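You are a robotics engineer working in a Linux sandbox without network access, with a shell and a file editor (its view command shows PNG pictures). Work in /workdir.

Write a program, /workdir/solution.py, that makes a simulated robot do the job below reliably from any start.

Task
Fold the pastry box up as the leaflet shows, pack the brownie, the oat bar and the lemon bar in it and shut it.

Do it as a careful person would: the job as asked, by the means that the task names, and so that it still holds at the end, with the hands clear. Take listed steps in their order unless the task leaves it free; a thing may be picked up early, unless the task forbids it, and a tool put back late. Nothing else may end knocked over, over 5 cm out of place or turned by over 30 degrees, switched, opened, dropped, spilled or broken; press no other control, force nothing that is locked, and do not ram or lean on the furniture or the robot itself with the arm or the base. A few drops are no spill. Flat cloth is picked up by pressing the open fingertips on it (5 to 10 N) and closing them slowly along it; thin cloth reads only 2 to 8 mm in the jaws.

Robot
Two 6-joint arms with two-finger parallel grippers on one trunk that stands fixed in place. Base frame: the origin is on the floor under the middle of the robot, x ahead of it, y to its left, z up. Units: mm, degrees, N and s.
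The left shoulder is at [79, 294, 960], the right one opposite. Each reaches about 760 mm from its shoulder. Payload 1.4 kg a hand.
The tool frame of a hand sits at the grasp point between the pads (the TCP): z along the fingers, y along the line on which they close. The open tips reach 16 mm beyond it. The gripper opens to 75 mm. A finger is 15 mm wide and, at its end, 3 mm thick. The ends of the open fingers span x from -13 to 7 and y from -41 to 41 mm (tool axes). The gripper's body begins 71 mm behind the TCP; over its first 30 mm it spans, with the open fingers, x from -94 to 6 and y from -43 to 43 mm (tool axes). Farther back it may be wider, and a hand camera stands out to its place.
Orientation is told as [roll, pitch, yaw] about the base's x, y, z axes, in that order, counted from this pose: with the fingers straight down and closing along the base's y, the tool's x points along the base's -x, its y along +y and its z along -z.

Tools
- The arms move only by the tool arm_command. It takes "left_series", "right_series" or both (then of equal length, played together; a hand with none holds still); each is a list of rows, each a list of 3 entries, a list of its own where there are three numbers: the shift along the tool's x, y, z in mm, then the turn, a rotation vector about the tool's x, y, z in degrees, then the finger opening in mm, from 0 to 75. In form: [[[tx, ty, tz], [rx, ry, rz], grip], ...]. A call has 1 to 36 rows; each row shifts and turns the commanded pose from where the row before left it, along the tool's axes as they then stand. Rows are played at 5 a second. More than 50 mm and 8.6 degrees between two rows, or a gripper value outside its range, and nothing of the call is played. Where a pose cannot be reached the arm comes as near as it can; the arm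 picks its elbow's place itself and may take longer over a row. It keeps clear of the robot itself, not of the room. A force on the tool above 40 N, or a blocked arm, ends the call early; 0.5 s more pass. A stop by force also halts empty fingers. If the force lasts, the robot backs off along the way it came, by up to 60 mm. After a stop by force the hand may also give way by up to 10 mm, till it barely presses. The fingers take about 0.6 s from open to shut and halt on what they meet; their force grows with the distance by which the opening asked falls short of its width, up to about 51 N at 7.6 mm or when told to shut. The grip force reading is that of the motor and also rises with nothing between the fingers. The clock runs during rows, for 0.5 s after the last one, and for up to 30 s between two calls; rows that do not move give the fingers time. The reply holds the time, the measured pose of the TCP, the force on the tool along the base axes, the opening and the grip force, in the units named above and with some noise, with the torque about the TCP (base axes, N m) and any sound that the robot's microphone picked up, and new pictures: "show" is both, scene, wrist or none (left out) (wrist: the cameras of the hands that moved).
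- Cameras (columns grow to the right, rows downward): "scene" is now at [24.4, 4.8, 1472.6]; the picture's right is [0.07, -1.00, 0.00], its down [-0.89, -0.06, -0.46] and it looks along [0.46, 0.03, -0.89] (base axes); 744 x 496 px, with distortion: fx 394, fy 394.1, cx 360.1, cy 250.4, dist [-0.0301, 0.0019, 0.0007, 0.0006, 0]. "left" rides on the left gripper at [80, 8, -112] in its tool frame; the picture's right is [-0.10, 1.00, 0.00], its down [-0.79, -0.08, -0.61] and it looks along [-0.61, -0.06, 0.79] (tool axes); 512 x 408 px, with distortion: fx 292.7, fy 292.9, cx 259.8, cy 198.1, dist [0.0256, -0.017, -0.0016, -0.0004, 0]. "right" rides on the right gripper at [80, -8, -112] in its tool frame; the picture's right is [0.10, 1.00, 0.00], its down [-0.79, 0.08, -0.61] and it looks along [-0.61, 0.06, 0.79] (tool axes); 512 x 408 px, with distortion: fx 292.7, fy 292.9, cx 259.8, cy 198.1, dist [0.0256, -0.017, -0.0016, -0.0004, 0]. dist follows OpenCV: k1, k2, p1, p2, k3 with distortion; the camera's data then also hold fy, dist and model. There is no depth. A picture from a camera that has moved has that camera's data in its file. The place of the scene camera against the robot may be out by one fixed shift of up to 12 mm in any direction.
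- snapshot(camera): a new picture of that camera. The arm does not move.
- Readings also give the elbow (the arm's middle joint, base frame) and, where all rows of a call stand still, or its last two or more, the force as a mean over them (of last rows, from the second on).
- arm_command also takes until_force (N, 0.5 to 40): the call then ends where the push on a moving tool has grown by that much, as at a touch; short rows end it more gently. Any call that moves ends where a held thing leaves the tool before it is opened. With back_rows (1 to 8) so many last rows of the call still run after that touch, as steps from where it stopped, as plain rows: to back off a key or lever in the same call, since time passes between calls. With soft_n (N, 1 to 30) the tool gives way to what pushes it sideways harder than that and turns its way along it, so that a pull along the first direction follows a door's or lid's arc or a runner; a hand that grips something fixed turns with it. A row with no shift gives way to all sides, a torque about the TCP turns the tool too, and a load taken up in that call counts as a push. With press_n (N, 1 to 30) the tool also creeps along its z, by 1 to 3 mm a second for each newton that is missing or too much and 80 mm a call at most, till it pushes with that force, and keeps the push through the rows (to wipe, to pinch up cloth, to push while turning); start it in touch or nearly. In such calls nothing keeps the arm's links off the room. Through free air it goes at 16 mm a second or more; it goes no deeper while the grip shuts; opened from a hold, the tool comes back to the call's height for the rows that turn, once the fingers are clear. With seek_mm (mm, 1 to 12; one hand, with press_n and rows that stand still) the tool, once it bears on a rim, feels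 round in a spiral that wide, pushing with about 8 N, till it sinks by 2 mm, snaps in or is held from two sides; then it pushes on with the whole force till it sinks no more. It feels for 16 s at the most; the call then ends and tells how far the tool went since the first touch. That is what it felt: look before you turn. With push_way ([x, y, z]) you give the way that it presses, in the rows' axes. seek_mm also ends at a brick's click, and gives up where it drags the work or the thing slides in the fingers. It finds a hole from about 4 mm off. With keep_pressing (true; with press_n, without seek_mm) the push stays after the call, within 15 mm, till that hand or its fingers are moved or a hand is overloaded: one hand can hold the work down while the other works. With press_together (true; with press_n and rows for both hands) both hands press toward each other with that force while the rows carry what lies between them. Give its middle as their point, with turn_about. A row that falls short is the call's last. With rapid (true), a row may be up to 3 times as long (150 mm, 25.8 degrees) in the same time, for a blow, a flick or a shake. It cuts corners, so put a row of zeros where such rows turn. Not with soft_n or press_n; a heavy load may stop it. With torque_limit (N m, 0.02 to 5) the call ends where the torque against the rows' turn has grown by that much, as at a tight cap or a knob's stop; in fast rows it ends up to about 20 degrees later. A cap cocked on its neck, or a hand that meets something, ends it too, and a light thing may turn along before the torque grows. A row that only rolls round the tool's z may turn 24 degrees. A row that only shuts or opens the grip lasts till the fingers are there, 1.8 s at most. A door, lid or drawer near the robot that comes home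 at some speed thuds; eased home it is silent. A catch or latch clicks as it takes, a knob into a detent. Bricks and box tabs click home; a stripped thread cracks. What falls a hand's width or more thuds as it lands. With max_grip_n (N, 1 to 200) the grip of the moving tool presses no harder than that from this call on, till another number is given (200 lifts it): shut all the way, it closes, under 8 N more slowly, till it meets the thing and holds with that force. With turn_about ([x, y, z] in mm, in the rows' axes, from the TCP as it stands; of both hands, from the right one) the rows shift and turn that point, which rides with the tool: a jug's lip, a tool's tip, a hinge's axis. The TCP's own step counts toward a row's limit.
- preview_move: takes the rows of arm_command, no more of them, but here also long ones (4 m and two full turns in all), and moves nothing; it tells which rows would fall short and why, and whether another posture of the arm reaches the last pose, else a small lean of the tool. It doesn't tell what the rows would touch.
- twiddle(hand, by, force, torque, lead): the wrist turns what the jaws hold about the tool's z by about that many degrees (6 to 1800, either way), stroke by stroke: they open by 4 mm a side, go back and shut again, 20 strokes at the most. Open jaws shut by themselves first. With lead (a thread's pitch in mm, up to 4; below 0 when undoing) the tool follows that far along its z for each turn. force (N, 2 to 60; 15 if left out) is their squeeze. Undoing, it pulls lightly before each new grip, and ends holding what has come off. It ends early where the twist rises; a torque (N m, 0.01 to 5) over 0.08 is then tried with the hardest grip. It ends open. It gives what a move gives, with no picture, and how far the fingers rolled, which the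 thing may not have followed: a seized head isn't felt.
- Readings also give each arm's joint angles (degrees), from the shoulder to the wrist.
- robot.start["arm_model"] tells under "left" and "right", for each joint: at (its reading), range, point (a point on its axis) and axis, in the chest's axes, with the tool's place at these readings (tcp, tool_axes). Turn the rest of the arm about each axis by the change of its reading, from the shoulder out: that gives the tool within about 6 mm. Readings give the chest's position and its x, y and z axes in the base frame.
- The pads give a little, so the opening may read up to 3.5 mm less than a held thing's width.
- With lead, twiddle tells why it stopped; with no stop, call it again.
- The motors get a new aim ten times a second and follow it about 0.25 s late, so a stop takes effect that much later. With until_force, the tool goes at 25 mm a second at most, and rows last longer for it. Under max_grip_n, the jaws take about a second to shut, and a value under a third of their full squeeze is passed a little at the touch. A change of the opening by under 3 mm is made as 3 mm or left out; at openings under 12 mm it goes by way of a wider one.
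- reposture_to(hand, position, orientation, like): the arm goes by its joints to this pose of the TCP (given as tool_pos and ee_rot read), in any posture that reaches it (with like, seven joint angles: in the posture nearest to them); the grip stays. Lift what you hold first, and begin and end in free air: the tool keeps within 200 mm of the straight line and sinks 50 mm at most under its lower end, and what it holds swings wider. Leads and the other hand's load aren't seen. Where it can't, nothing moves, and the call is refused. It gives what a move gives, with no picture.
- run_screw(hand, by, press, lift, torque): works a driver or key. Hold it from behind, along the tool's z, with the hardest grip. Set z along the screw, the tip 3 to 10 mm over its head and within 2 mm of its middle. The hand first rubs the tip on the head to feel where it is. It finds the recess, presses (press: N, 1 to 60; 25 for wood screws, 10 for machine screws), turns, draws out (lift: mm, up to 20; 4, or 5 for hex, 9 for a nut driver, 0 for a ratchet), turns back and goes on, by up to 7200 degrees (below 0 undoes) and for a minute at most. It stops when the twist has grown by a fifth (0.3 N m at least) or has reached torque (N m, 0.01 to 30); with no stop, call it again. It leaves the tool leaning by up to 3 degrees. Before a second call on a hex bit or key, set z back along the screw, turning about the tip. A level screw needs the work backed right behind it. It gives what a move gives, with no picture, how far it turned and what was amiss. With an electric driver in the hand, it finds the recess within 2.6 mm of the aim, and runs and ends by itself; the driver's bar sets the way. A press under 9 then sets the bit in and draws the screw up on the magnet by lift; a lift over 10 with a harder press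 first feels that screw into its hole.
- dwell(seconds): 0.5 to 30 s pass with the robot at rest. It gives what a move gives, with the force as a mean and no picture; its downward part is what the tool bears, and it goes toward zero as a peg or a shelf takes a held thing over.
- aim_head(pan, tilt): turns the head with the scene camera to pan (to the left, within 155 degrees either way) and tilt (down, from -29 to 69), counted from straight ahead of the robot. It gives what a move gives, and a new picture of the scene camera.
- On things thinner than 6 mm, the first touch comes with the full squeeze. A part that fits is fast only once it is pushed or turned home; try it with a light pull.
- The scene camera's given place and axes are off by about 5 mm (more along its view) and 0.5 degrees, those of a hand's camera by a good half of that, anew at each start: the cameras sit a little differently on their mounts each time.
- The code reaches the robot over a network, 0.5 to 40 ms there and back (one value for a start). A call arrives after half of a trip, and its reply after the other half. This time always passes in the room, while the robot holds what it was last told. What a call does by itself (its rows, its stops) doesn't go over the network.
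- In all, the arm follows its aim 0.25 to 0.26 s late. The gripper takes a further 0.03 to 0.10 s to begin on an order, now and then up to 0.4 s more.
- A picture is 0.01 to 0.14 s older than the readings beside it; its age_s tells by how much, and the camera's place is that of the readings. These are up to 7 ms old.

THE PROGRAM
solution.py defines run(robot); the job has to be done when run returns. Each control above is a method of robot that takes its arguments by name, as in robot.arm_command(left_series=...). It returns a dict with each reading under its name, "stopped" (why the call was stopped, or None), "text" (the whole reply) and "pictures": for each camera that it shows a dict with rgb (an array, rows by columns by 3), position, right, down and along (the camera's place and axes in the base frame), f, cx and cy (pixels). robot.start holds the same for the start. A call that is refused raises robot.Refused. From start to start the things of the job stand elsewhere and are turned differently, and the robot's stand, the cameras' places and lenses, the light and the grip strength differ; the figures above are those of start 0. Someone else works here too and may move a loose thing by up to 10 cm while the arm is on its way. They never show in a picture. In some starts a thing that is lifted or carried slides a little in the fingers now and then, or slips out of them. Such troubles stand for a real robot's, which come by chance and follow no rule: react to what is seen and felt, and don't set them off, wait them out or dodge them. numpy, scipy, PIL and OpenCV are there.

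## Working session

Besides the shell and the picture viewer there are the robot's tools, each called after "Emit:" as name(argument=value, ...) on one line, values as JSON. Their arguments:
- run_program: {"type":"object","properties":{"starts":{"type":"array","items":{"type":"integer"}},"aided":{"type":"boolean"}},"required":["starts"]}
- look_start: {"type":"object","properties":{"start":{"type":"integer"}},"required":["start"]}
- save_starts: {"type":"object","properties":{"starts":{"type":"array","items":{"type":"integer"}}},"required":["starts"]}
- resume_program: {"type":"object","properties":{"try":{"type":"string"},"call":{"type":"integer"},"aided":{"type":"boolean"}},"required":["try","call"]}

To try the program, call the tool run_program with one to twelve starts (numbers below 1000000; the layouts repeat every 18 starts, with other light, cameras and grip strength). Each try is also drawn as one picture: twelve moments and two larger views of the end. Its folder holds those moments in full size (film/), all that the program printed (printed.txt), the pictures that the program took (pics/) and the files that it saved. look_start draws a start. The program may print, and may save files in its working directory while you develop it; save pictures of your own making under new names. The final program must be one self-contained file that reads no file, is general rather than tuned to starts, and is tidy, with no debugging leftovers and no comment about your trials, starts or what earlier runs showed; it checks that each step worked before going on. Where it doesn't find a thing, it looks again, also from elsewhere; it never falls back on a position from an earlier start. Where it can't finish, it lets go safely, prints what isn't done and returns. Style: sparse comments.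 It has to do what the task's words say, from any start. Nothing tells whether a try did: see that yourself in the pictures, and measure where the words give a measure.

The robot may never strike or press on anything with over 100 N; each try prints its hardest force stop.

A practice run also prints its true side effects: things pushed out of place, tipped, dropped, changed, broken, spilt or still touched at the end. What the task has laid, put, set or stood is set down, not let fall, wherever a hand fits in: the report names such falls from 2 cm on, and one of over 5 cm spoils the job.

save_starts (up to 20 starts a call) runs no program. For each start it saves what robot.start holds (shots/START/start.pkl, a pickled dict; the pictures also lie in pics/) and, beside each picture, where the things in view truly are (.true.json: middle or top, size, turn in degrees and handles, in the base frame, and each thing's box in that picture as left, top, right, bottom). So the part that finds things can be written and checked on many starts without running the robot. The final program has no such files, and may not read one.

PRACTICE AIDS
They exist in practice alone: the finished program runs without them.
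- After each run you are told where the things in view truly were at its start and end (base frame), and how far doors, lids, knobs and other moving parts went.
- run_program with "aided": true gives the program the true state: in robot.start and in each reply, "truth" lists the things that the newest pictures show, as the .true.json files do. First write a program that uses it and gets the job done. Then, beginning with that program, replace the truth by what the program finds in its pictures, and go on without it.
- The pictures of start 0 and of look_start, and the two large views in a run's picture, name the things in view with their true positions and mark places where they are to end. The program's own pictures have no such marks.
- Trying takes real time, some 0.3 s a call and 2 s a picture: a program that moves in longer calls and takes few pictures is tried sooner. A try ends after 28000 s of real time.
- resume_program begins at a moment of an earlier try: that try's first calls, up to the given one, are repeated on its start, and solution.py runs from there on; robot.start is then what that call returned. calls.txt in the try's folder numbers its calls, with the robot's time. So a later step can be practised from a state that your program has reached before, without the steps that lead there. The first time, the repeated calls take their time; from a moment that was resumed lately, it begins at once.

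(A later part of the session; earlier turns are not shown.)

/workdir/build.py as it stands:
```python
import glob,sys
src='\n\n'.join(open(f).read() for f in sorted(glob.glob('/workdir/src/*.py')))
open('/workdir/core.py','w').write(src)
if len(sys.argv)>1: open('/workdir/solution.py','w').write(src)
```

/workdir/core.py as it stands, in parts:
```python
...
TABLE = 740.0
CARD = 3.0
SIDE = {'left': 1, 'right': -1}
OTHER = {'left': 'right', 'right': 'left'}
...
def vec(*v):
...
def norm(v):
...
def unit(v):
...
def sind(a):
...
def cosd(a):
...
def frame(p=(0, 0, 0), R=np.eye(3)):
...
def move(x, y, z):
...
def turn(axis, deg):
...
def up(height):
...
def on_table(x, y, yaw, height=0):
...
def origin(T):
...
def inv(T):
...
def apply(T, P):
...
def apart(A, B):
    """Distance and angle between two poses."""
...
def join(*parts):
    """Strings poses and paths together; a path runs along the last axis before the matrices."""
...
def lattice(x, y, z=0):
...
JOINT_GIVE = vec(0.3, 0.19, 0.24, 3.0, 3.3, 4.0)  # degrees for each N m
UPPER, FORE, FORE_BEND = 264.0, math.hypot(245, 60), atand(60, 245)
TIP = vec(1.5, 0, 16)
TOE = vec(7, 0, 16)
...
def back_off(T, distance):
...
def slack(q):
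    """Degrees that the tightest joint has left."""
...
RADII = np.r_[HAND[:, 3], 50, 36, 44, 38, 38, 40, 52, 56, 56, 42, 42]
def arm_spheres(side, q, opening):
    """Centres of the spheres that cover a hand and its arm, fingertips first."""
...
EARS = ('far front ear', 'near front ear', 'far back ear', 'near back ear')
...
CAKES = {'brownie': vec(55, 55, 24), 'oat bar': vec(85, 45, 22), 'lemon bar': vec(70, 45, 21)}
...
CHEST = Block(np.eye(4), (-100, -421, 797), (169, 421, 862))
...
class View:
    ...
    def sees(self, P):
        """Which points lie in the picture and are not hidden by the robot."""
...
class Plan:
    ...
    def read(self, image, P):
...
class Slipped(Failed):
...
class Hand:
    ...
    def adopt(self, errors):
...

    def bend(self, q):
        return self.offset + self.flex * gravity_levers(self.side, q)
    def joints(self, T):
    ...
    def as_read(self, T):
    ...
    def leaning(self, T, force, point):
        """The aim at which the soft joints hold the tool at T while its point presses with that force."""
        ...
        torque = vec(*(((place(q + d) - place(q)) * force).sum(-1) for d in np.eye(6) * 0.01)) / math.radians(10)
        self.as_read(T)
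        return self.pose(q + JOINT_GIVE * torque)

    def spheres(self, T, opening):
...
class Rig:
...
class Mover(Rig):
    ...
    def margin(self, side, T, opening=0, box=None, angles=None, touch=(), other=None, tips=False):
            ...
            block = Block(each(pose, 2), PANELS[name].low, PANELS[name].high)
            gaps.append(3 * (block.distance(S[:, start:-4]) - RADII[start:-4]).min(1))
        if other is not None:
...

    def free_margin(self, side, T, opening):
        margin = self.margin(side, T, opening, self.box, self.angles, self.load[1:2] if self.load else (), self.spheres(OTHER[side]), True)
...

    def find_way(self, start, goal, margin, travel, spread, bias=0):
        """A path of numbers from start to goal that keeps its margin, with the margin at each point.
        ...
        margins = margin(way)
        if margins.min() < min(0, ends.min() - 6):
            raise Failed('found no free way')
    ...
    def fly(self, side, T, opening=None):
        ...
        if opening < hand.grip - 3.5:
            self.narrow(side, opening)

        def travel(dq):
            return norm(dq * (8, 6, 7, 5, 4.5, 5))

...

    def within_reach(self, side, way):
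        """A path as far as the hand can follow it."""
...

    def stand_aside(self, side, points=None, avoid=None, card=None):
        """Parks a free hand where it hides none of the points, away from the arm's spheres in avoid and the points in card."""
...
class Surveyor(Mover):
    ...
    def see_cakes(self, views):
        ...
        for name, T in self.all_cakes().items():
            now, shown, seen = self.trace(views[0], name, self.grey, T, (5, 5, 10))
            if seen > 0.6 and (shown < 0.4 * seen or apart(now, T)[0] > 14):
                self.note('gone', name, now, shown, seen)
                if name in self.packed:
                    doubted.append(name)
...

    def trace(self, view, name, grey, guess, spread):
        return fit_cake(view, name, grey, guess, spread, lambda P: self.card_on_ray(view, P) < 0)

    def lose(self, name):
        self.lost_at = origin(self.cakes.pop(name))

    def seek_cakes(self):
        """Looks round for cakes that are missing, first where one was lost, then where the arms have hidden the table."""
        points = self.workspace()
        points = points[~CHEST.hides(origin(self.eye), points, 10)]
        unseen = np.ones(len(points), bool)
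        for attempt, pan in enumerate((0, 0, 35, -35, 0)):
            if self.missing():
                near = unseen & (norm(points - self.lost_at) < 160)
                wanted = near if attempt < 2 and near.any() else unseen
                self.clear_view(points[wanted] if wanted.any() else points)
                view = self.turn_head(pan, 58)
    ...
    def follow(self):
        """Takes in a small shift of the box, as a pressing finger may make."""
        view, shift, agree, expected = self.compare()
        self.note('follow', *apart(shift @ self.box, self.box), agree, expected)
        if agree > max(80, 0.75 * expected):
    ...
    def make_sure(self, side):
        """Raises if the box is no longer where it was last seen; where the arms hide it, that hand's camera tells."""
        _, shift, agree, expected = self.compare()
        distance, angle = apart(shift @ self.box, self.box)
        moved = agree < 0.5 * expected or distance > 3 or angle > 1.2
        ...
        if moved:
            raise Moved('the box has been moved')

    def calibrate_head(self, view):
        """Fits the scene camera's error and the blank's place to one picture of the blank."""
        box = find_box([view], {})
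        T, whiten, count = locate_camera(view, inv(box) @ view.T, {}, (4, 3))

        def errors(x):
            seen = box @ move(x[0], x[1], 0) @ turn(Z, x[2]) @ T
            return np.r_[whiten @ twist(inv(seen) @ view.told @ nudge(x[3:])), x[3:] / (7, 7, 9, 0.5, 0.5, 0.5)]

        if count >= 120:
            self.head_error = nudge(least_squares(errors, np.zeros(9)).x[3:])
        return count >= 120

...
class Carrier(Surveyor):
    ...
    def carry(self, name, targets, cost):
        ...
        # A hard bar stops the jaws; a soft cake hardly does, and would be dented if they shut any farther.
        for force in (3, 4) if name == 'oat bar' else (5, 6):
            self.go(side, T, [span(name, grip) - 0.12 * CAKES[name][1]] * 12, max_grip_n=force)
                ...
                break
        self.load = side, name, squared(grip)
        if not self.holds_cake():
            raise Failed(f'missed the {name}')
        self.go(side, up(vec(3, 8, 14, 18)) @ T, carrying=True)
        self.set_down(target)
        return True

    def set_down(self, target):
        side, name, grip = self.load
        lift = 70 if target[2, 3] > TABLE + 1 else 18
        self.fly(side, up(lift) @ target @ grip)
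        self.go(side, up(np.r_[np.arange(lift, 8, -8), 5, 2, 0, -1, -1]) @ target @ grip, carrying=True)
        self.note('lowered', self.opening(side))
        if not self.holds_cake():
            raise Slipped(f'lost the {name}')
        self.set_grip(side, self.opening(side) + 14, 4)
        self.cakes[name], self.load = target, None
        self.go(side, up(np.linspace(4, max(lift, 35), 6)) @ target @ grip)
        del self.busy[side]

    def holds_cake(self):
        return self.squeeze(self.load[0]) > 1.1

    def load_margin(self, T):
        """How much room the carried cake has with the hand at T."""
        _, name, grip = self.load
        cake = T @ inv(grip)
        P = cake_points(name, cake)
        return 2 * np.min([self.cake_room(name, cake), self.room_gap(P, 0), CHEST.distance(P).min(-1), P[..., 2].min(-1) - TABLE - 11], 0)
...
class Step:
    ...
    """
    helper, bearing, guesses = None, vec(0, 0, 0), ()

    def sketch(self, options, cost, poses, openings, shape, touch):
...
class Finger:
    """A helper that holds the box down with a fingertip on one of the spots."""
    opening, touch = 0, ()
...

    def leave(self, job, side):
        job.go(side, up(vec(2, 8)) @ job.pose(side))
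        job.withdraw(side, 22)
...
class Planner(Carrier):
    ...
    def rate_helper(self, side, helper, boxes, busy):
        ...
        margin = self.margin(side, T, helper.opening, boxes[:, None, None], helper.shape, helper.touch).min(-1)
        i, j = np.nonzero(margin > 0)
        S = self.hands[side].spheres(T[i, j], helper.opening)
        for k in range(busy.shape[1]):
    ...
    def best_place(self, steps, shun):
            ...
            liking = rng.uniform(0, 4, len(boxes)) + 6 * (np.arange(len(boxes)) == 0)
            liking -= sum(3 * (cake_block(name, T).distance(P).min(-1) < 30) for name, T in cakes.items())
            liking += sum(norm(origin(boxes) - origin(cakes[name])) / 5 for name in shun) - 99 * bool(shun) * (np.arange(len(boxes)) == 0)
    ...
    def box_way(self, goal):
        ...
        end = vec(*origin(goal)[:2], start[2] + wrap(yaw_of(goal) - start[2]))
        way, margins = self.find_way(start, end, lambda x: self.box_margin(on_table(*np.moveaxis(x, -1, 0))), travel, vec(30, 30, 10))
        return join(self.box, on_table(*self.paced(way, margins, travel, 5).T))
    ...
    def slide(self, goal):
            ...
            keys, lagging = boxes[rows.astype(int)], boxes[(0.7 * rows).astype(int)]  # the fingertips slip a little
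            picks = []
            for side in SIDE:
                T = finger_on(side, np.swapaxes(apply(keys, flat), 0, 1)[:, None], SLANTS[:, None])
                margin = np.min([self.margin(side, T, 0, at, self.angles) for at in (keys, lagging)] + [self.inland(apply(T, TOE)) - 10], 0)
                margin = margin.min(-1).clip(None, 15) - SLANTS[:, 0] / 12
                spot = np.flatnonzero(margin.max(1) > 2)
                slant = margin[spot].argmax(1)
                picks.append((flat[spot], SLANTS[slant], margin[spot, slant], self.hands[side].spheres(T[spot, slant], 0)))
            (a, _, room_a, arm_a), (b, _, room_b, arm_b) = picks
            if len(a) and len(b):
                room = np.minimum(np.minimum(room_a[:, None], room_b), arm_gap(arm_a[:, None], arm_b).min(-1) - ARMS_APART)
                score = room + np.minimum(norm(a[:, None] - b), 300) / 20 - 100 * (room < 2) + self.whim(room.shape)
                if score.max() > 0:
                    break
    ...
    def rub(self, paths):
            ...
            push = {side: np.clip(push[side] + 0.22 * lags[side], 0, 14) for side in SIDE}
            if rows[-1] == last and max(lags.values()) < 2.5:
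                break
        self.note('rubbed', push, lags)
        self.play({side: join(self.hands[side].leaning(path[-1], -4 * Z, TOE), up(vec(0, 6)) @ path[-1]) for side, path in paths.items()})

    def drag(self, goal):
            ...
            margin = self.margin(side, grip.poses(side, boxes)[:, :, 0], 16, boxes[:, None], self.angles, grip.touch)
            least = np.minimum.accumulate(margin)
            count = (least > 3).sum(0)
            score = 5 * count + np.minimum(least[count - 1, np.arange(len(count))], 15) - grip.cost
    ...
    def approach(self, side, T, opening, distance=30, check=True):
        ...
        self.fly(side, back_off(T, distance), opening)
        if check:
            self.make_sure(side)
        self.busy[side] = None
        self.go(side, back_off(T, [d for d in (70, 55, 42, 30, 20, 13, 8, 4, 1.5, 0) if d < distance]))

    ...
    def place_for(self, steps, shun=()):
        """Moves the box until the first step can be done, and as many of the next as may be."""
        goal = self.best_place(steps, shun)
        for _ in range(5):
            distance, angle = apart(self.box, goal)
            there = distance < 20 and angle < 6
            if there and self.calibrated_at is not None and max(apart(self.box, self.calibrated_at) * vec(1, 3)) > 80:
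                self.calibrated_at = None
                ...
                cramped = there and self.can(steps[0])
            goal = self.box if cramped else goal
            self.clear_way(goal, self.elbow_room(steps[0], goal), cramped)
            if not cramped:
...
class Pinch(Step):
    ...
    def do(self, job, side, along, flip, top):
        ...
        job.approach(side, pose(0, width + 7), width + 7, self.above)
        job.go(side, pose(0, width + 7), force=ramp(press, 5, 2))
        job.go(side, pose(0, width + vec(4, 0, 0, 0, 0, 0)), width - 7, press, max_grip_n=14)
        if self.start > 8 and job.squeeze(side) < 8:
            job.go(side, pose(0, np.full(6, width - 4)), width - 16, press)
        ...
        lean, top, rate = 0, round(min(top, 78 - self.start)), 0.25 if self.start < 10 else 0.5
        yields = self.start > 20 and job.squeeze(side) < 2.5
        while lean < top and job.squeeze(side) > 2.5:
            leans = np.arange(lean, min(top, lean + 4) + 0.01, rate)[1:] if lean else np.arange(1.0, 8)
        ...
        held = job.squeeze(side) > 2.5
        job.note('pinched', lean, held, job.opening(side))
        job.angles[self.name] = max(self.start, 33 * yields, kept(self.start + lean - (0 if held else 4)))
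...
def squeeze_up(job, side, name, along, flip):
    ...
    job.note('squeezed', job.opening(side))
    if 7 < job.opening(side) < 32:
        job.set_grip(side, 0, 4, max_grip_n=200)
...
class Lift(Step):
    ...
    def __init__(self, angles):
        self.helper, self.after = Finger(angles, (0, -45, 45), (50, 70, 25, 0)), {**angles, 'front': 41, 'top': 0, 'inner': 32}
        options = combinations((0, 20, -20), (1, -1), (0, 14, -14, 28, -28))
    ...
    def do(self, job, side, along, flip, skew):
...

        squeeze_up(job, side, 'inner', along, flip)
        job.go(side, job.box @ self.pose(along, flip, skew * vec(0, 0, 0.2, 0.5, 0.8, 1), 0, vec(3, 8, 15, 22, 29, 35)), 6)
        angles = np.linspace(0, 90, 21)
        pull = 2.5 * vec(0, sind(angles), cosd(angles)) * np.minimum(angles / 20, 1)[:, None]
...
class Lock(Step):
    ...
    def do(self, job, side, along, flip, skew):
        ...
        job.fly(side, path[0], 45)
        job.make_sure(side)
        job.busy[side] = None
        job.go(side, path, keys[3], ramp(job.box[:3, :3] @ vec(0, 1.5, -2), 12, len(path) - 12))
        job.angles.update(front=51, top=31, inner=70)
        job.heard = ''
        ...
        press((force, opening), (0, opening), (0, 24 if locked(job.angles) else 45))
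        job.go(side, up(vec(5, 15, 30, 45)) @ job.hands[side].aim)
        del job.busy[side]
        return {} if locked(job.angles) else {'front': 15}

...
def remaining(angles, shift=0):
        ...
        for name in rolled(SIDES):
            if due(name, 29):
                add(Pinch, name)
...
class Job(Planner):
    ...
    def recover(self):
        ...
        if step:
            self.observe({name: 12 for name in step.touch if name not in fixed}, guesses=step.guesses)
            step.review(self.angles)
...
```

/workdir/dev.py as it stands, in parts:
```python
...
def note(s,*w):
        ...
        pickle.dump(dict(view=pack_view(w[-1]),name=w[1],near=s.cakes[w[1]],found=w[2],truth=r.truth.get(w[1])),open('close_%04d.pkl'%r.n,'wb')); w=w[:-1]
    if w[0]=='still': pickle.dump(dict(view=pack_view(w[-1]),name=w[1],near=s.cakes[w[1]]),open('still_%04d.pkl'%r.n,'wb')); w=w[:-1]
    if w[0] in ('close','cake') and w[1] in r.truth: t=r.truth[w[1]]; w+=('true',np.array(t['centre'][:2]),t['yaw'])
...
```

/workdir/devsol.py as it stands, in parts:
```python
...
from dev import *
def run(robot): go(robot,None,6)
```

```bash
cd /workdir && cat > e1.py <<'E'
from ed import *
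# --- rig
sub('f','''    def bend(self, q):''','''    def shift(self, by):
        """Until its next flight, the hand is taken to lie that much farther."""
        self.base = frame(by) @ self.base

    def bend(self, q):''')
sub('f','''        self.as_read(T)
        return self.pose(q + JOINT_GIVE * torque)
''','''        return np.where((q[..., 2] > FORE_BEND + 3)[..., None, None], self.pose(q + JOINT_GIVE * torque), T)
''')
sub('f',"gaps.append(3 * (block.distance(S[:, start:-4]) - RADII[start:-4]).min(1))","gaps.append((1.5 if tips else 3) * (block.distance(S[:, start:-4]) - RADII[start:-4]).min(1))")
sub('f',"def find_way(self, start, goal, margin, travel, spread, bias=0):","def find_way(self, start, goal, margin, travel, spread, bias=0, least=0):")
sub('f',"if margins.min() < min(0, ends.min() - 6):","if margins.min() < min(least, ends.min() - 6):")
sub('f','''            self.narrow(side, opening)

        def travel(dq):''','''            self.narrow(side, opening)
        hand.adopt(hand.errors)

        def travel(dq):''')
between('f','    def within_reach(self','    def stand_aside','''    def reaches(self, side, T):
        q = self.hands[side].joints(T)
        return slack(q - self.hands[side].bend(q)) > 0.5

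    def within_reach(self, side, way):
        """A path as far as the hand can follow it."""
        return way[:max(np.cumprod(self.reaches(side, way)).sum(), 1)]

    def leave_by(self, side, way):
        """Takes a hand away along a path, pitched about its tips where the wrist would not bend far enough."""
        pivot = frame(apply(way, TIP))[:, None] @ turn(Z, heading(side, origin(way[0])))
        T = pivot @ turn(Y, -np.arange(0, 19, 1.5)) @ inv(pivot) @ way[:, None]
        self.go(side, self.within_reach(side, T[np.arange(len(T)), self.reaches(side, T).argmax(1)]))
        self.busy.pop(side, None)

    def withdraw(self, side, distance):
        """Draws a hand back along its fingers."""
        self.leave_by(side, back_off(self.hands[side].aim, np.linspace(0, distance, int(distance / 12) + 2)))

''')
# --- survey
sub('g','''            now, shown, seen = self.trace(views[0], name, self.grey, T, (5, 5, 10))
            if seen > 0.6 and (shown < 0.4 * seen or apart(now, T)[0] > 14):
                self.note('gone', name, now, shown, seen)
                if name in self.packed:''','''            if self.gone(views[0], name, self.grey, T):
                if name in self.packed:''')
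between('g','    def trace(self','    def lose(','''    def trace(self, view, name, grey, guess, spread):
        def hidden(P):
            behind = self.card_on_ray(view, P) < 0
            if self.load:
                side, held, grip = self.load
                behind |= cake_block(held, self.pose(side) @ inv(grip)).hides(origin(view.T), P, 8)
            return behind

        return fit_cake(view, name, grey, guess, spread, hidden)

    def gone(self, view, name, grey, T):
        now, shown, seen = self.trace(view, name, grey, T, (5, 5, 10))
        if seen > 0.6 and (shown < 0.4 * seen or apart(now, T)[0] > 14): self.note('gone', name, now, shown, seen)
        return seen > 0.6 and (shown < 0.4 * seen or apart(now, T)[0] > 14 + 8 * (view.read is not None))

''')
sub('g','''        _, shift, agree, expected = self.compare()
        distance, angle''','''        view, shift, agree, expected = self.compare()
        distance, angle''')
sub('g','''            raise Moved('the box has been moved')
''','''            raise Moved('the box has been moved')
        return view

    def take_aim(self, side):
        """Corrects a hand by where its camera sees the box: in some postures the arm's model is millimetres off."""
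        view = self.look(side)
        T, tip = inv(self.box) @ view.T, apply(inv(self.box) @ self.pose(side), TIP)
        starts = [(0, 0)] + [(7 * cosd(a), 7 * sind(a)) for a in range(0, 360, 60)]
        fits = [fit_shift(view, T, self.angles, tip, start) for start in starts]
        shift, agree = fits[np.argmax([agree - (norm(shift) / 5) ** 2 - 5 * any(start) for (shift, agree), start in zip(fits, starts)])]
        self.note('aim', shift, agree, fits[0], view)
        if agree > 13 and norm(shift) > 2.5:
            self.hands[side].shift(self.box[:3, :2] @ shift[:2])
''')
# --- planner
sub('i','''    helper, bearing, guesses = None, vec(0, 0, 0), ()
''','''    helper, bearing, guesses = None, vec(0, 0, 0), ()
''')
between('i','''    """A helper that holds the box down with a fingertip''','    def leave(self, job, side):\n        job.go(side, up(vec(2, 8))','''    """A helper that holds the box down with a fingertip on one of the spots; a late one hovers until it is told to press."""
    opening, touch, option = 0, (), None

    def __init__(self, angles, x, y, late=False):
        self.shape, self.spots, self.late = dict(angles), bare(angles, lattice(x, y, CARD)), late
        self.cost = (norm(self.spots - self.spots[0])[:, None] / 40 + SLANTS[:, 0] / 15).ravel()

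    def poses(self, side, boxes):
        return back_off(finger_on(side, apply(boxes, self.spots)[:, :, None], SLANTS).reshape(len(boxes), -1, 1, 4, 4), (25, 0))

    def take(self, job, side, option):
        self.option = option
        if self.late:
            job.fly(side, self.poses(side, job.box[None])[0, option, 0], 0)
        else:
            self.press(job, side)

    def press(self, job, side):
        job.press(side, self.poses(side, job.box[None])[0, self.option, 1], 18)
        job.follow()

''')
sub('i','''            liking -= sum(3 * (cake_block''','''            liking -= (apart(self.box, boxes) * vec(1, 4)[:, None]).sum(0) / 150
            liking -= sum(3 * (cake_block''')
sub('i','''        way, margins = self.find_way(start, end, lambda x: self.box_margin(on_table(*np.moveaxis(x, -1, 0))), travel, vec(30, 30, 10))''',
'''        way, margins = self.find_way(start, end, lambda x: self.box_margin(on_table(*np.moveaxis(x, -1, 0))), travel, vec(40, 40, 10), least=-14)''')
between('i','''            picks = []
            for side in SIDE:
                T = finger_on''','''            (a, _, room_a''','''            picks = []
            for side in SIDE:
                hand, P = self.hands[side], np.swapaxes(apply(keys, flat), 0, 1)[:, None]
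                T = finger_on(side, P, SLANTS[:, None])
                pushing = hand.leaning(T, 12 * unit(np.gradient(P, axis=2) + 1e-9) - 13 * Z, TOE)
                margins = [self.margin(side, T, 0, at, self.angles) for at in (keys, lagging)] + [self.inland(apply(T, TOE)) - 10]
                margin = np.minimum(np.min(margins + [self.arm_margin(side, pushing) + 4], 0).min(-1),
                                    self.margin(side, back_off(T[:, :, 0], 25), 0, self.box, self.angles, tips=True))
                margin = margin.clip(None, 22) - SLANTS[:, 0] / 12
                spot = np.flatnonzero(margin.max(1) > 2)
                slant = margin[spot].argmax(1)
                picks.append((flat[spot], SLANTS[slant], margin[spot, slant], hand.spheres(T[spot, slant], 0)))
''')
sub('i',"score = room + np.minimum(norm(a[:, None] - b), 300) / 20","score = room + np.minimum(norm(a[:, None] - b), 300) / 15")
sub('i',"if rows[-1] == last and max(lags.values()) < 2.5:","if rows[-1] == last and max(lags.values()) < 2.5 or max(lags.values()) > 40:")
sub('i','''        self.play({side: join(self.hands[side].leaning(path[-1], -4 * Z, TOE), up(vec(0, 6)) @ path[-1]) for side, path in paths.items()})''',
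'''        ends = {side: move(*(apply(self.pose(side), TOE) - apply(path[rows[-1]], TOE))[:2] * (lags[side] > 8), 0) @ path[rows[-1]]
                for side, path in paths.items()}
        self.play({side: join(self.hands[side].leaning(T, -4 * Z, TOE), up(vec(0, 6)) @ T) for side, T in ends.items()})''')
sub('i','''        if check:
            self.make_sure(side)
        self.busy''','''        if check:
            self.make_sure(side)
            self.take_aim(side)
        self.busy''')
between('i','''        goal = self.best_place(steps, shun)
''','''            if there and self.calibrated_at''','''        goal, before = self.best_place(steps, shun), np.inf
        for _ in range(8):
            distance, angle = apart(self.box, goal)
            stuck, before = distance + 4 * angle > before - 4, distance + 4 * angle
            there = distance < 20 and angle < 6 or stuck
''')
sub('i','''            goal = self.box if cramped else goal
''','''            if cramped:
                goal, before = self.box, np.inf
            elif stuck:
                break
''')
# the arm's own limits, on their own
sub('f','''    def free_margin(self''','''    def arm_margin(self, side, T):
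        """How far an aim keeps from what the robot would hold it back at: its joints' ends and its chest."""
        q = self.hands[side].joints(T)
        q = q - self.hands[side].bend(q)
        return np.minimum(3 * slack(q), 2 * ((CHEST.distance(arm_spheres(side, q, 0)[..., :-3, :]) - RADII[:-3]).min(-1) - 11))

    def free_margin(self''')
# --- tray
between('j','''        job.go(side, pose(0, width + 7), force=ramp(press, 5, 2))''','''        if self.start > 8 and job.squeeze''','''        for attempt in range(2):
            job.go(side, pose(0, width + 7), force=ramp(press, 5, 2))
            job.go(side, pose(0, width + vec(4, 0, 0, 0, 0, 0)), width - 7, press, max_grip_n=14)
            excess = job.opening(side) - width + 3
            if attempt or excess < 4.5:
                break
            job.note('too wide', excess)
            job.go(side, up(vec(0, 0, 0, 6, 8)) @ pose(0, width + 7), width + 7)  # the inner fingertip has come down short of the crease
            job.hands[side].shift(-min(excess, 8) * (job.box @ self.crease)[:3, 1])
            job.go(side, up(vec(8, 8, 4, 1.5)) @ pose(0, width + 7))
''')
sub('j','''        yields = self.start > 20 and job.squeeze(side) < 2.5
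''','')
sub('j','''        job.note('pinched',''','''        yields = self.start > 20 and not held  # it is high enough to give way between the jaws
        job.note('pinched',''')
sub('j',"if 7 < job.opening(side) < 32:","if 7 < job.opening(side) < 39:")
sub('j',"Finger(angles, (0, -45, 45), (50, 70, 25, 0)), {","Finger(angles, (0, -45, 45), (50, 70, 25, 0), late=True), {")
sub('j','''        squeeze_up(job, side, 'inner', along, flip)
''','''        squeeze_up(job, side, 'inner', along, flip)
        self.helper.press(job, OTHER[side])
''')
sub('j','''        job.make_sure(side)
        job.busy[side] = None
        job.go(side, path, keys[3]''','''        job.make_sure(side)
        job.take_aim(side)
        job.busy[side] = None
        job.go(side, path, keys[3]''')
sub('j','''        job.go(side, up(vec(5, 15, 30, 45)) @ job.hands[side].aim)
        del job.busy[side]
''','''        job.leave_by(side, up(vec(5, 15, 30, 45, 58)) @ job.hands[side].aim)
''')
sub('k',"if due(name, 29):","if due(name, 27):")
sub('l',"self.observe({name: 12 for name in step.touch if name not in fixed}, guesses=step.guesses)","self.observe({name: 12 for name in step.touch if name not in fixed and (name == step.name or name not in EARS)}, guesses=step.guesses)")
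# --- cakes
between('h',"        for force in (3, 4) if name","        self.load = side, name","""        for more in range(3):
            opening = span(name, grip) - 0.12 * CAKES[name][1] - 3.2 * more
            self.go(side, T, [opening] * 12, max_grip_n=3 + more if name == 'oat bar' else 5)
            self.note('gripped', self.opening(side), self.squeeze(side))
            if self.squeeze(side) > 2.4:
                break
""")
between('h',"        self.go(side, up(vec(3, 8, 14, 18)) @ T, carrying=True)","        self.note('lowered'",'''        self.go(side, up(vec(3, 8, 14, 18)) @ T, carrying=True)
        if not self.holds_cake():
            raise Slipped(f'lost the {name}')
        self.set_down(target, wary=True)
        return True

    def look_below(self, target):
        """With a cake in the hand: raises if something near its target has been moved."""
        side, held, _ = self.load
        scene = self.make_sure(side)
        near = {name: T for name, T in self.cakes.items() if name != held and norm(origin(T) - origin(target)) < 170}
        view = self.look(side) if near else None
        for name, T in near.items():
            if self.gone(scene, name, self.grey, T) or view.sees(origin(T)[None])[0] and self.gone(view, name, self.table_shade(view, origin(T)), T):
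                self.lose(name)
                raise Moved(f'the {name} has been moved')

    def set_down(self, target, wary=False):
        side, name, grip = self.load
        lift = 70 if target[2, 3] > TABLE + 1 else 30
        self.fly(side, up(lift) @ target @ grip)
        if wary:
            self.look_below(target)
        self.go(side, up(np.r_[np.arange(lift, 8, -8), 5, 2, 0, -1, -1]) @ target @ grip, carrying=True)
''')
E
python3 e1.py && python3 build.py && python3 - <<'E'
import re
s=open('/workdir/dev.py').read()
s=s.replace("    if w[0]=='still':","""    if w[0]=='aim':
        pickle.dump(dict(view=pack_view(w[-1]),box=s.box,angles=dict(s.angles)),open('aim_%04d.pkl'%r.n,'wb'))
        if norm(w[1])<2.5: return
        w=('aim',w[1][:2],w[2],w[3][0][:2],w[3][1])
    if w[0]=='still':""")
open('/workdir/dev.py','w').write(s)
E
cat > solution.py <<'E'
import sys; sys.path.insert(0,'/workdir')
from dev import *
def run(robot):
    until(lambda s: s.angles.get('inner',0)>30 or s.robot.n>340)
    go(robot,'105_start38/ck0269',3)
E
cat dry.sh; sed -n 175,279p src/e_find.py | grep -n "hidden" 
```

```text
#!/bin/bash
export OMP_NUM_THREADS=1 OPENBLAS_NUM_THREADS=1
printf "%s\n" ${@:-$(seq 0 17)} | xargs -P2 -I{} sh -c 'python3 t2.py {} > dry/{}.txt 2>&1'
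for i in ${@:-$(seq 0 17)}; do echo $i $(grep -c slide dry/$i.txt)s $(grep -c drag dry/$i.txt)d $(grep -c carry dry/$i.txt)c $(grep -c 'rake ' dry/$i.txt)t $(grep -c limit dry/$i.txt)L $(grep -c FAILED dry/$i.txt)F $(tail -2 dry/$i.txt | cut -c1-70); done
```

Emit:
resume_program(try="105_start38", call=269, aided=true)

```text
start 38: the program ran to its end; ended at 737 s after 51 calls; force stops 0; side effects: none; picture: runs/109_start38/film.png
truly, at the start (base frame, mm): pastry box middle [286.0, 210.0, 741.0], turned 75.0 degrees; brownie middle [563.0, -30.0, 752.0], turned 125.0 degrees; pastry box inside top [285.0, 210.0, 743.0], turned 75.0 degrees; oat bar middle [406.0, -30.0, 751.0], turned 30.0 degrees; lemon bar middle [585.0, 156.0, 750.0], turned 17.0 degrees; pastry box left side middle [256.0, 94.0, 741.0], turned to 0.0 degrees (shut 90.0, open 0.0); pastry box front wall middle [407.0, 179.0, 741.0], turned to -0.0 degrees (shut 90.0, open 0.0); pastry box left front ear middle [375.0, 64.0, 741.0], turned to -0.0 degrees (shut 90.0, open 0.0); pastry box right side middle [316.0, 325.0, 741.0], turned to -0.0 degrees (shut 90.0, open 0.0); pastry box wall top middle [436.0, 171.0, 741.0], turned to -0.0 degrees (shut 90.0, open 0.0); pastry box right front ear middle [435.0, 294.0, 741.0], turned to -0.0 degrees (shut 90.0, open 0.0); pastry box inner wall middle [466.0, 163.0, 741.0], turned to -0.0 degrees (shut 90.0, open 0.0); pastry box back wall middle [166.0, 241.0, 741.0], turned to -0.0 degrees (shut 90.0, open 0.0); pastry box right back ear middle [198.0, 356.0, 741.0], turned to 0.0 degrees (shut 90.0, open 0.0); box leaflet middle [433.0, 561.0, 873.0], turned -34.0 degrees; lid middle [719.0, 316.0, 856.0],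 turned -45.0 degrees
truly, at the end (base frame, mm): pastry box middle [369.0, 214.0, 742.0], turned 77.0 degrees; brownie middle [563.0, -30.0, 752.0], turned 125.0 degrees; pastry box inside top [367.0, 214.0, 743.0], turned 77.0 degrees; oat bar middle [406.0, -30.0, 751.0], turned 30.0 degrees; lemon bar middle [492.0, -118.0, 750.0], turned -43.0 degrees; pastry box right side middle [390.0, 304.0, 769.0], turned to 86.9 degrees (shut 90.0, open 0.0); pastry box right front ear middle [510.0, 282.0, 769.0], turned to -12.9 degrees (shut 90.0, open 0.0); pastry box back wall middle [248.0, 242.0, 742.0], turned to -0.0 degrees (shut 90.0, open 0.0); pastry box left side middle [348.0, 123.0, 769.0], turned to 87.3 degrees (shut 90.0, open 0.0); pastry box front wall middle [490.0, 185.0, 742.0], turned to 0.0 degrees (shut 90.0, open 0.0); pastry box left back ear middle [227.0, 145.0, 769.0], turned to -12.7 degrees (shut 90.0, open 0.0); pastry box wall top middle [520.0, 178.0, 742.0], turned to 0.3 degrees (shut 90.0, open 0.0); pastry box inner wall middle [544.0, 172.0, 758.0], turned to 38.3 degrees (shut 90.0, open 0.0); pastry box left front ear middle [465.0, 89.0, 769.0], turned to -12.7 degrees (shut 90.0, open 0.0); box leaflet middle [433.0, 561.0, 873.0], turned -34.0 degrees
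truly, parts that move: pastry box left side turns from 90 (shut) to 0 (open) degrees: 0 at the start, 0 to 87.5 on the way, 87.3 at the end; pastry box front wall turns from 90 (shut) to 0 (open) degrees: -0 at the start, -0.1 to 0.2 on the way, 0 at the end; pastry box left front ear turns from 90 (shut) to 0 (open) degrees: -0 at the start, -12.7 to -0 on the way, -12.7 at the end; pastry box right side turns from 90 (shut) to 0 (open) degrees: -0 at the start, -0 to 86.9 on the way, 86.9 at the end; pastry box wall top turns from 90 (shut) to 0 (open) degrees: -0 at the start, -0.8 to 3.1 on the way, 0.3 at the end; pastry box right front ear turns from 90 (shut) to 0 (open) degrees: -0 at the start, -12.9 to -0 on the way, -12.9 at the end; pastry box inner wall turns from 90 (shut) to 0 (open) degrees: -0 at the start, -0 to 68.6 on the way, 38.3 at the end; pastry box back wall turns from 90 (shut) to 0 (open) degrees: -0 at the start, -0.1 to -0 on the way, -0 at the end
```

```bash
cd /workdir && ./pz.sh 109_start38; cp devsol.py solution.py
```

```text
[269] Pinch inner left [-10. -1. 58.] 10
[272] aim [0.7 5.8] 44 [ 0.5 -0.4] 28
[275] too wide 5.6
[285] pinched 27 True 50
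[291] obs (349 216 y76) 273/309 inner 10>10 (11)
[291] Pinch inner left [-10. -1. 58.] 12
[294] aim [-0.1 6.8] 29 [0. 0.7] 16
[311] pinched 58 True 47
[319] obs (349 217 y76) 323/342 inner 36>36 (38)
GAVE UP stop here
final {'front': 0, 'top': 0, 'inner': 38, 'back': 0, 'lid': 0, 'nside': 87, 'nfront ear': -13, 'nback ear': -13, 'nwing': 0, 'fside': 87, 'ffront ear'
```

```bash
cd /workdir && cat t2.py; grep -n "def \|^class" fake.py
```

```text
from fake import *
import traceback
for lay in map(int,sys.argv[1:]):
    J=make(lay,Job); t=time.time(); print('layout',lay,fmt(J.box)); n=0
    for i in range(60):
        try:
            pickle.dump((J.box,J.angles,J.cakes,J.packed,J.robot.T,{k:h.grip for k,h in J.hands.items()}),open('dry/%d_%d.pkl'%(lay,i),'wb'))
            if not J.advance(): print('DONE'); break
            J.setbacks=0
        except Failed as e:
            print('FAILED',i,e,[f.name for f in traceback.extract_tb(e.__traceback__)][2:]); n+=1; J.setbacks+=1; J.busy={}; J.load=None
            if n>3: break
    print('time',round(time.time()-t),'calls',J.robot.n,'rows',J.robot.rows)
6:class Fake:
8:    def __init__(s):
10:    def put(s,k,T):
12:    def arm_command(s,**a):
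20:    def dwell(s,seconds): s.n+=1; return dict(s.r)
21:def make(layout,cls,verbose=True):
24:        def observe(s,loose=None,views=(),guesses=()): s.clear_view(apply(s.box,surface(s.angles,60)))
25:        def make_sure(s,side): pass
27:        def look(s,c): return None
28:        def follow(s): pass
29:        def narrow(s,side,o): s.set_grip(side,o)
30:        def has_come_to(s,*a): return True
31:        def come_to(s,side,name,T,o): s.stand_aside(OTHER[side],avoid=s.hands[side].spheres(T,o)); s.fly(side,T,o); s.robot.held={side:CAKES[name][1]} if o else {}
32:        def lose(s,name): pass
33:        def seek_cakes(s): pass
34:        def set_down(s,*a): cls.set_down(s,*a); s.robot.held={}
35:        def approach(s,side,T,opening,*a,**k): s.robot.held[side]=9 if a==(45,) and opening==30 else 2.5; cls.approach(s,side,T,opening,*a,**k)
36:        def note(s,*w):
43:def seat(s,job,*a):
49:def state(lay,i,verbose=True):
```

```bash
cd /workdir && sed -i 's/        def follow(s): pass/        def follow(s): pass\n        def take_aim(s,side): pass\n        def look_below(s,T): pass/; s/def set_down(s,\*a): cls.set_down(s,\*a)/def set_down(s,*a,**k): cls.set_down(s,*a,**k)/' fake.py && python3 -m pyflakes core.py 2>&1 | head; timeout 560 ./dry.sh 1 6; grep -h "slide\|place\|FAILED" dry/1.txt dry/6.txt | cut -c1-110
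```

```text
python3.13: No module named pyflakes
1 2s 2d 7c 0t 0L 0F DONE time 97 calls 504 rows 4636
6 5s 10d 6c 0t 0L 4F FAILED 31 the left hand cannot reach that far ['advance', 'place_for', time 193 calls 524 rows 4715
  place 2 17 19.0 52 (353.2 231.9 0 y-20.5)
  slide 24 (353.2 231.9 0 y-20.5) 22.0
  place 7 15 7.5 0 (375.1 112.8 0 y-17.0)
  slide 30 (375.1 112.8 0 y-17.0) 22.0
  place 2 6 10.1 1 (357.9 -39.9 0 y8.7)
  place 4 4 20.7 5 (414.5 -97.6 0 y15.7)
  place 2 18 25.0 268 (289.3 229.4 0 y40.4)
  slide 23 (289.3 229.4 0 y40.4) 19.5
  place 4 16 12.9 1 (350.8 156.1 0 y84.2)
  slide 41 (350.8 156.1 0 y84.2) 19.5
  place 3 12 23.6 5 (359.1 -31.7 0 y3.5)
  slide 45 (384.6 60.9 0 y40.8) 2.2
  slide 37 (359.1 -31.7 0 y3.5) 22.0
  place 4 10 12.6 1 (338.7 20.9 0 y25.0)
  slide 22 (338.7 20.9 0 y25.0) 22.0
  place 2 6 8.8 1 (398.8 88.5 0 y23.7)
  place 1 4 25.0 32 (448.5 110.1 0 y47.1)
  place 3 4 9.2 1 (366.4 69.1 0 y7.5)
FAILED 28 the left hand cannot reach that far ['advance', 'place_for', 'drag', 'take', 'approach', 'approach',
  place 4 4 8.5 2 (415.1 91.2 0 y23.5)
FAILED 29 the left hand cannot reach that far ['advance', 'place_for', 'drag', 'take', 'approach', 'approach',
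  place 4 4 8.6 3 (434.3 134.4 0 y28.8)
FAILED 30 the left hand cannot reach that far ['advance', 'place_for', 'drag', 'take', 'approach', 'approach',
  place 4 4 8.4 3 (405.0 69.9 0 y20.4)
FAILED 31 the left hand cannot reach that far ['advance', 'place_for', 'drag', 'take', 'approach', 'approach',
```

```bash
cd /workdir && cat > e1.py <<'E'
from ed import *
sub('i','''    def take(self, job, side, option):
        T = job.box @ self.grips[option]''','''    def hover(self, boxes):
        return boxes[..., None, :, :] @ back_off(self.grips, 45)

    def take(self, job, side, option):
        T = job.box @ self.grips[option]''')
sub('i','''        i, j = np.nonzero(margin > 0)
''','''        if isinstance(helper, WallGrip):
            margin = np.minimum(margin, self.arm_margin(side, helper.hover(boxes)) + 3)
        i, j = np.nonzero(margin > 0)
''')
sub('i','''            least = np.minimum.accumulate(margin)
''','''            least = np.minimum(np.minimum.accumulate(margin), self.arm_margin(side, grip.hover(self.box)) + 3)
''')
E
python3 e1.py && python3 build.py; tail -32 dry/6.txt | cut -c1-110 | head -24
```

```text
  slide 45 (384.6 60.9 0 y40.8) 2.2
  slide 37 (359.1 -31.7 0 y3.5) 22.0
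  Ear far front ear right [  1. -12. 152.   0.] 25.0
  Ear far back ear left [ -1.   0. 152.   0.] 25.0
  Ear near back ear left [ 1.  0. 70.  0.] 23.6
  place 4 10 12.6 1 (338.7 20.9 0 y25.0)
  slide 22 (338.7 20.9 0 y25.0) 22.0
  Ear near back ear left [ -1.   0. 152.  14.] 12.6
  Lift front wall right [0. 1. 0.] 21.1
  Lock inner wall right [60.  1. 22.] 20.9
  Seat front wall left [  0. -90.   0.] 25.0
  place 2 6 8.8 1 (398.8 88.5 0 y23.7)
  drag left 20 20 (398.8 88.5 0 y23.7)
  Raise back wall left [ 40.  -1. -24.] 11.0
  Wing near wing left [ 24.  12. 160.] 7.8
  Seat front wall left [  0. -90.   0.] 25.0
  place 1 4 25.0 32 (448.5 110.1 0 y47.1)
  drag left 23 23 (448.5 110.1 0 y47.1)
  Wing far wing left [ 12.   0. 156.] 25.0
  place 3 4 9.2 1 (366.4 69.1 0 y7.5)
  drag left 38 38 (366.4 69.1 0 y7.5)
FAILED 28 the left hand cannot reach that far ['advance', 'place_for', 'drag', 'take', 'approach', 'approach',
  place 4 4 8.5 2 (415.1 91.2 0 y23.5)
  drag left 22 22 (415.1 91.2 0 y23.5)
```

```bash
cd /workdir && sed -i 's/go(robot,None,6)/go(robot,None,9)/' devsol.py && cp devsol.py solution.py && cat solution.py && cp -r src bak/src110
```

```text
import sys; sys.path.insert(0,'/workdir')
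from dev import *
def run(robot): go(robot,None,9)
```

Emit:
run_program(starts=[199,201,203,204,206,207,208,209,210,212,214,215], aided=true)

```text
start 199: the program ran to its end; ended at 619 s after 187 calls; force stops 0; side effects: bake lemon broken; picture: runs/110_start199/film.png
truly, at the start (base frame, mm): pastry box middle [335.0, 121.0, 741.0], turned -16.0 degrees; brownie middle [541.0, -214.0, 752.0], turned -152.0 degrees; pastry box inside top [336.0, 122.0, 743.0], turned -16.0 degrees; oat bar middle [490.0, -334.0, 751.0], turned 0.0 degrees; lemon bar middle [442.0, -108.0, 750.0], turned 35.0 degrees; pastry box front wall middle [300.0, 2.0, 741.0], turned to -0.0 degrees (shut 90.0, open 0.0); pastry box inner wall middle [283.0, -57.0, 741.0], turned to -0.0 degrees (shut 90.0, open 0.0); pastry box wall top middle [292.0, -28.0, 741.0], turned to -0.0 degrees (shut 90.0, open 0.0); pastry box left front ear middle [187.0, 37.0, 741.0], turned to -0.0 degrees (shut 90.0, open 0.0); pastry box right front ear middle [415.0, -30.0, 741.0], turned to -0.0 degrees (shut 90.0, open 0.0); pastry box left side middle [221.0, 154.0, 741.0], turned to 0.0 degrees (shut 90.0, open 0.0); pastry box right side middle [450.0, 87.0, 741.0], turned to 0.0 degrees (shut 90.0, open 0.0); pastry box back wall middle [370.0, 240.0, 741.0], turned to -0.0 degrees (shut 90.0, open 0.0); pastry box left back ear middle [256.0, 272.0, 741.0], turned to 0.0 degrees (shut 90.0, open 0.0); lid middle [681.0, -235.0, 856.0], turned -90.0 degrees; pastry box right back ear middle [484.0, 205.0, 741.0], turned to 0.0 degrees (shut 90.0, open 0.0)
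truly, at the end (base frame, mm): pastry box middle [335.0, 121.0, 741.0], turned -16.0 degrees; brownie middle [541.0, -214.0, 752.0], turned -152.0 degrees; oat bar middle [490.0, -334.0, 751.0], turned 0.0 degrees; lemon bar middle [155.0, 512.0, 750.0], turned -39.0 degrees; pastry box left lid wing middle [300.0, 388.0, 741.0], turned to 0.0 degrees (shut 90.0, open 0.0); pastry box lid flap middle [436.0, 464.0, 741.0], turned to 0.0 degrees (shut 90.0, open 0.0); pastry box lid middle [404.0, 354.0, 741.0], turned to 0.0 degrees (shut 90.0, open 0.0); pastry box inner wall middle [283.0, -57.0, 741.0], turned to -0.0 degrees (shut 90.0, open 0.0); pastry box wall top middle [292.0, -28.0, 741.0], turned to -0.0 degrees (shut 90.0, open 0.0); pastry box right front ear middle [415.0, -30.0, 741.0], turned to -0.0 degrees (shut 90.0, open 0.0); pastry box front wall middle [300.0, 2.0, 741.0], turned to -0.0 degrees (shut 90.0, open 0.0)
truly, parts that move: pastry box front wall turns from 90 (shut) to 0 (open) degrees: -0 at the start, -0 to -0 on the way, -0 at the end; pastry box inner wall turns from 90 (shut) to 0 (open) degrees: -0 at the start, -0 to -0 on the way, -0 at the end; pastry box wall top turns from 90 (shut) to 0 (open) degrees: -0 at the start, -0 to -0 on the way, -0 at the end; pastry box left front ear turns from 90 (shut) to 0 (open) degrees: -0 at the start, -0 to -0 on the way, -0 at the end; pastry box right front ear turns from 90 (shut) to 0 (open) degrees: -0 at the start, -0 to -0 on the way, -0 at the end; pastry box left side turns from 90 (shut) to 0 (open) degrees: 0 at the start, 0 to 0 on the way, 0 at the end; pastry box right side turns from 90 (shut) to 0 (open) degrees: 0 at the start, 0 to 0 on the way, 0 at the end; pastry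 box back wall turns from 90 (shut) to 0 (open) degrees: -0 at the start, -0 to -0 on the way, -0 at the end

start 201: the program ran to its end; ended at 2269 s after 932 calls; force stops 0; side effects: none; picture: runs/110_start201/film.png
truly, at the start (base frame, mm): pastry box middle [392.0, 137.0, 741.0], turned 23.0 degrees; brownie middle [585.0, 1.0, 752.0], turned 2.0 degrees; pastry box inside top [392.0, 138.0, 743.0], turned 23.0 degrees; oat bar middle [650.0, 108.0, 751.0], turned 114.0 degrees; lemon bar middle [565.0, -116.0, 750.0], turned 11.0 degrees; pastry box left front ear middle [330.0, -23.0, 741.0], turned to -0.0 degrees (shut 90.0, open 0.0); pastry box inner wall middle [464.0, -35.0, 741.0], turned to -0.0 degrees (shut 90.0, open 0.0); pastry box wall top middle [452.0, -7.0, 741.0], turned to -0.0 degrees (shut 90.0, open 0.0); pastry box front wall middle [440.0, 22.0, 741.0], turned to -0.0 degrees (shut 90.0, open 0.0); pastry box left back ear middle [235.0, 203.0, 741.0], turned to 0.0 degrees (shut 90.0, open 0.0); pastry box left side middle [282.0, 90.0, 741.0], turned to 0.0 degrees (shut 90.0, open 0.0); pastry box back wall middle [344.0, 251.0, 741.0], turned to -0.0 degrees (shut 90.0, open 0.0); pastry box left lid wing middle [196.0, 322.0, 741.0], turned to 0.0 degrees (shut 90.0, open 0.0); pastry box lid middle [298.0, 361.0, 741.0], turned to 0.0 degrees (shut 90.0, open 0.0); pastry box right back ear middle [455.0, 296.0, 741.0], turned to 0.0 degrees (shut 90.0, open 0.0); pastry box right front ear middle [549.0, 70.0, 741.0], turned to -0.0 degrees (shut 90.0, open 0.0)
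truly, at the end (base frame, mm): pastry box lid middle [513.0, 85.0, 793.0], turned to 91.8 degrees (shut 90.0, open 0.0); pastry box left lid wing middle [441.0, 38.0, 771.0], turned to 92.1 degrees (shut 90.0, open 0.0); pastry box left side middle [437.0, 34.0, 769.0], turned to 89.5 degrees (shut 90.0, open 0.0); pastry box wall top middle [564.0, 1.0, 797.0], turned to 89.6 degrees (shut 90.0, open 0.0); pastry box left front ear middle [511.0, -31.0, 769.0], turned to 89.6 degrees (shut 90.0, open 0.0); pastry box inner wall middle [562.0, 4.0, 769.0], turned to 89.7 degrees (shut 90.0, open 0.0); pastry box lid flap middle [560.0, 7.0, 767.0], turned to 88.4 degrees (shut 90.0, open 0.0); pastry box front wall middle [566.0, -2.0, 769.0], turned to 89.5 degrees (shut 90.0, open 0.0); pastry box back wall middle [466.0, 164.0, 769.0], turned to 90.2 degrees (shut 90.0, open 0.0); pastry box right lid wing middle [590.0, 128.0, 771.0], turned to 88.7 degrees (shut 90.0, open 0.0); pastry box right side middle [594.0, 129.0, 769.0], turned to 89.5 degrees (shut 90.0, open 0.0); box leaflet middle [547.0, 488.0, 873.0], turned -45.0 degrees
truly, parts that move: pastry box left front ear turns from 90 (shut) to 0 (open) degrees: -0 at the start, -32.3 to 151.2 on the way, 89.6 at the end; pastry box inner wall turns from 90 (shut) to 0 (open) degrees: -0 at the start, -0 to 135.4 on the way, 89.7 at the end; pastry box wall top turns from 90 (shut) to 0 (open) degrees: -0 at the start, -2.7 to 91 on the way, 89.6 at the end; pastry box front wall turns from 90 (shut) to 0 (open) degrees: -0 at the start, -0.1 to 90.6 on the way, 89.5 at the end; pastry box left back ear turns from 90 (shut) to 0 (open) degrees: 0 at the start, -32.8 to 146.7 on the way, 89.8 at the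 end; pastry box left side turns from 90 (shut) to 0 (open) degrees: 0 at the start, 0 to 149.2 on the way, 89.5 at the end; pastry box back wall turns from 90 (shut) to 0 (open) degrees: -0 at the start, -2.8 to 90.4 on the way, 90.2 at the end; pastry box left lid wing turns from 90 (shut) to 0 (open) degrees: 0 at the start, -0.2 to 155.5 on the way, 92.1 at the end

start 203: the program ran to its end; ended at 2291 s after 934 calls; force stops 0; side effects: none; picture: runs/110_start203/film.png
truly, at the start (base frame, mm): pastry box middle [338.0, 203.0, 741.0], turned 52.0 degrees; brownie middle [517.0, -143.0, 752.0], turned 51.0 degrees; pastry box inside top [337.0, 204.0, 743.0], turned 52.0 degrees; oat bar middle [440.0, -74.0, 751.0], turned -170.0 degrees; lemon bar middle [626.0, 72.0, 750.0], turned 83.0 degrees; pastry box back wall middle [239.0, 279.0, 741.0], turned to -0.0 degrees (shut 90.0, open 0.0); pastry box right side middle [411.0, 297.0, 741.0], turned to 0.0 degrees (shut 90.0, open 0.0); pastry box left side middle [265.0, 108.0, 741.0], turned to 0.0 degrees (shut 90.0, open 0.0); pastry box front wall middle [436.0, 127.0, 741.0], turned to -0.0 degrees (shut 90.0, open 0.0); pastry box right back ear middle [313.0, 372.0, 741.0], turned to 0.0 degrees (shut 90.0, open 0.0); pastry box left back ear middle [168.0, 183.0, 741.0], turned to 0.0 degrees (shut 90.0, open 0.0); pastry box wall top middle [461.0, 108.0, 741.0], turned to -0.0 degrees (shut 90.0, open 0.0); pastry box right front ear middle [508.0, 222.0, 741.0], turned to -0.0 degrees (shut 90.0, open 0.0); pastry box left front ear middle [362.0, 34.0, 741.0], turned to -0.0 degrees (shut 90.0, open 0.0); pastry box inner wall middle [485.0, 90.0, 741.0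], turned to -0.0 degrees (shut 90.0, open 0.0); pastry box lid middle [145.0, 351.0, 741.0], turned to 0.0 degrees (shut 90.0, open 0.0)
truly, at the end (base frame, mm): pastry box lid middle [397.0, -82.0, 794.0], turned to 93.8 degrees (shut 90.0, open 0.0); pastry box wall top middle [428.0, -178.0, 797.0], turned to 89.4 degrees (shut 90.0, open 0.0); pastry box lid flap middle [426.0, -170.0, 768.0], turned to 86.0 degrees (shut 90.0, open 0.0); pastry box inner wall middle [427.0, -174.0, 769.0], turned to 89.9 degrees (shut 90.0, open 0.0); pastry box left lid wing middle [316.0, -111.0, 772.0], turned to 92.5 degrees (shut 90.0, open 0.0); pastry box front wall middle [429.0, -181.0, 769.0], turned to 89.5 degrees (shut 90.0, open 0.0); pastry box left side middle [312.0, -117.0, 769.0], turned to 89.6 degrees (shut 90.0, open 0.0); pastry box right lid wing middle [482.0, -58.0, 772.0], turned to 88.1 degrees (shut 90.0, open 0.0); pastry box right side middle [487.0, -60.0, 769.0], turned to 89.6 degrees (shut 90.0, open 0.0); pastry box left front ear middle [369.0, -197.0, 769.0], turned to 89.6 degrees (shut 90.0, open 0.0); pastry box back wall middle [370.0, 4.0, 769.0], turned to 87.8 degrees (shut 90.0, open 0.0)
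truly, parts that move: pastry box back wall turns from 90 (shut) to 0 (open) degrees: -0 at the start, -2.8 to 90.4 on the way, 87.8 at the end; pastry box right side turns from 90 (shut) to 0 (open) degrees: 0 at the start, 0 to 150.1 on the way, 89.6 at the end; pastry box left side turns from 90 (shut) to 0 (open) degrees: 0 at the start, 0 to 149.5 on the way, 89.6 at the end; pastry box front wall turns from 90 (shut) to 0 (open) degrees: -0 at the start, -0.5 to 90.6 on the way, 89.5 at the end; pastry box right back ear turns from 90 (shut) to 0 (open) degrees: 0 at the start, -36.3 to 152.1 on the way, 90 at the end; pastry box left back ear turns from 90 (shut) to 0 (open) degrees: 0 at the start, -34 to 149.6 on the way, 89.5 at the end; pastry box wall top turns from 90 (shut) to 0 (open) degrees: -0 at the start, -2.6 to 90.8 on the way, 89.4 at the end; pastry box right front ear turns from 90 (shut) to 0 (open) degrees: -0 at the start, -35.9 to 151.8 on the way, 89.6 at the end

start 204: the program did not end by itself; ended at 1478 s after 623 calls; force stops 0; side effects: bake box is still touched; picture: runs/110_start204/film.png
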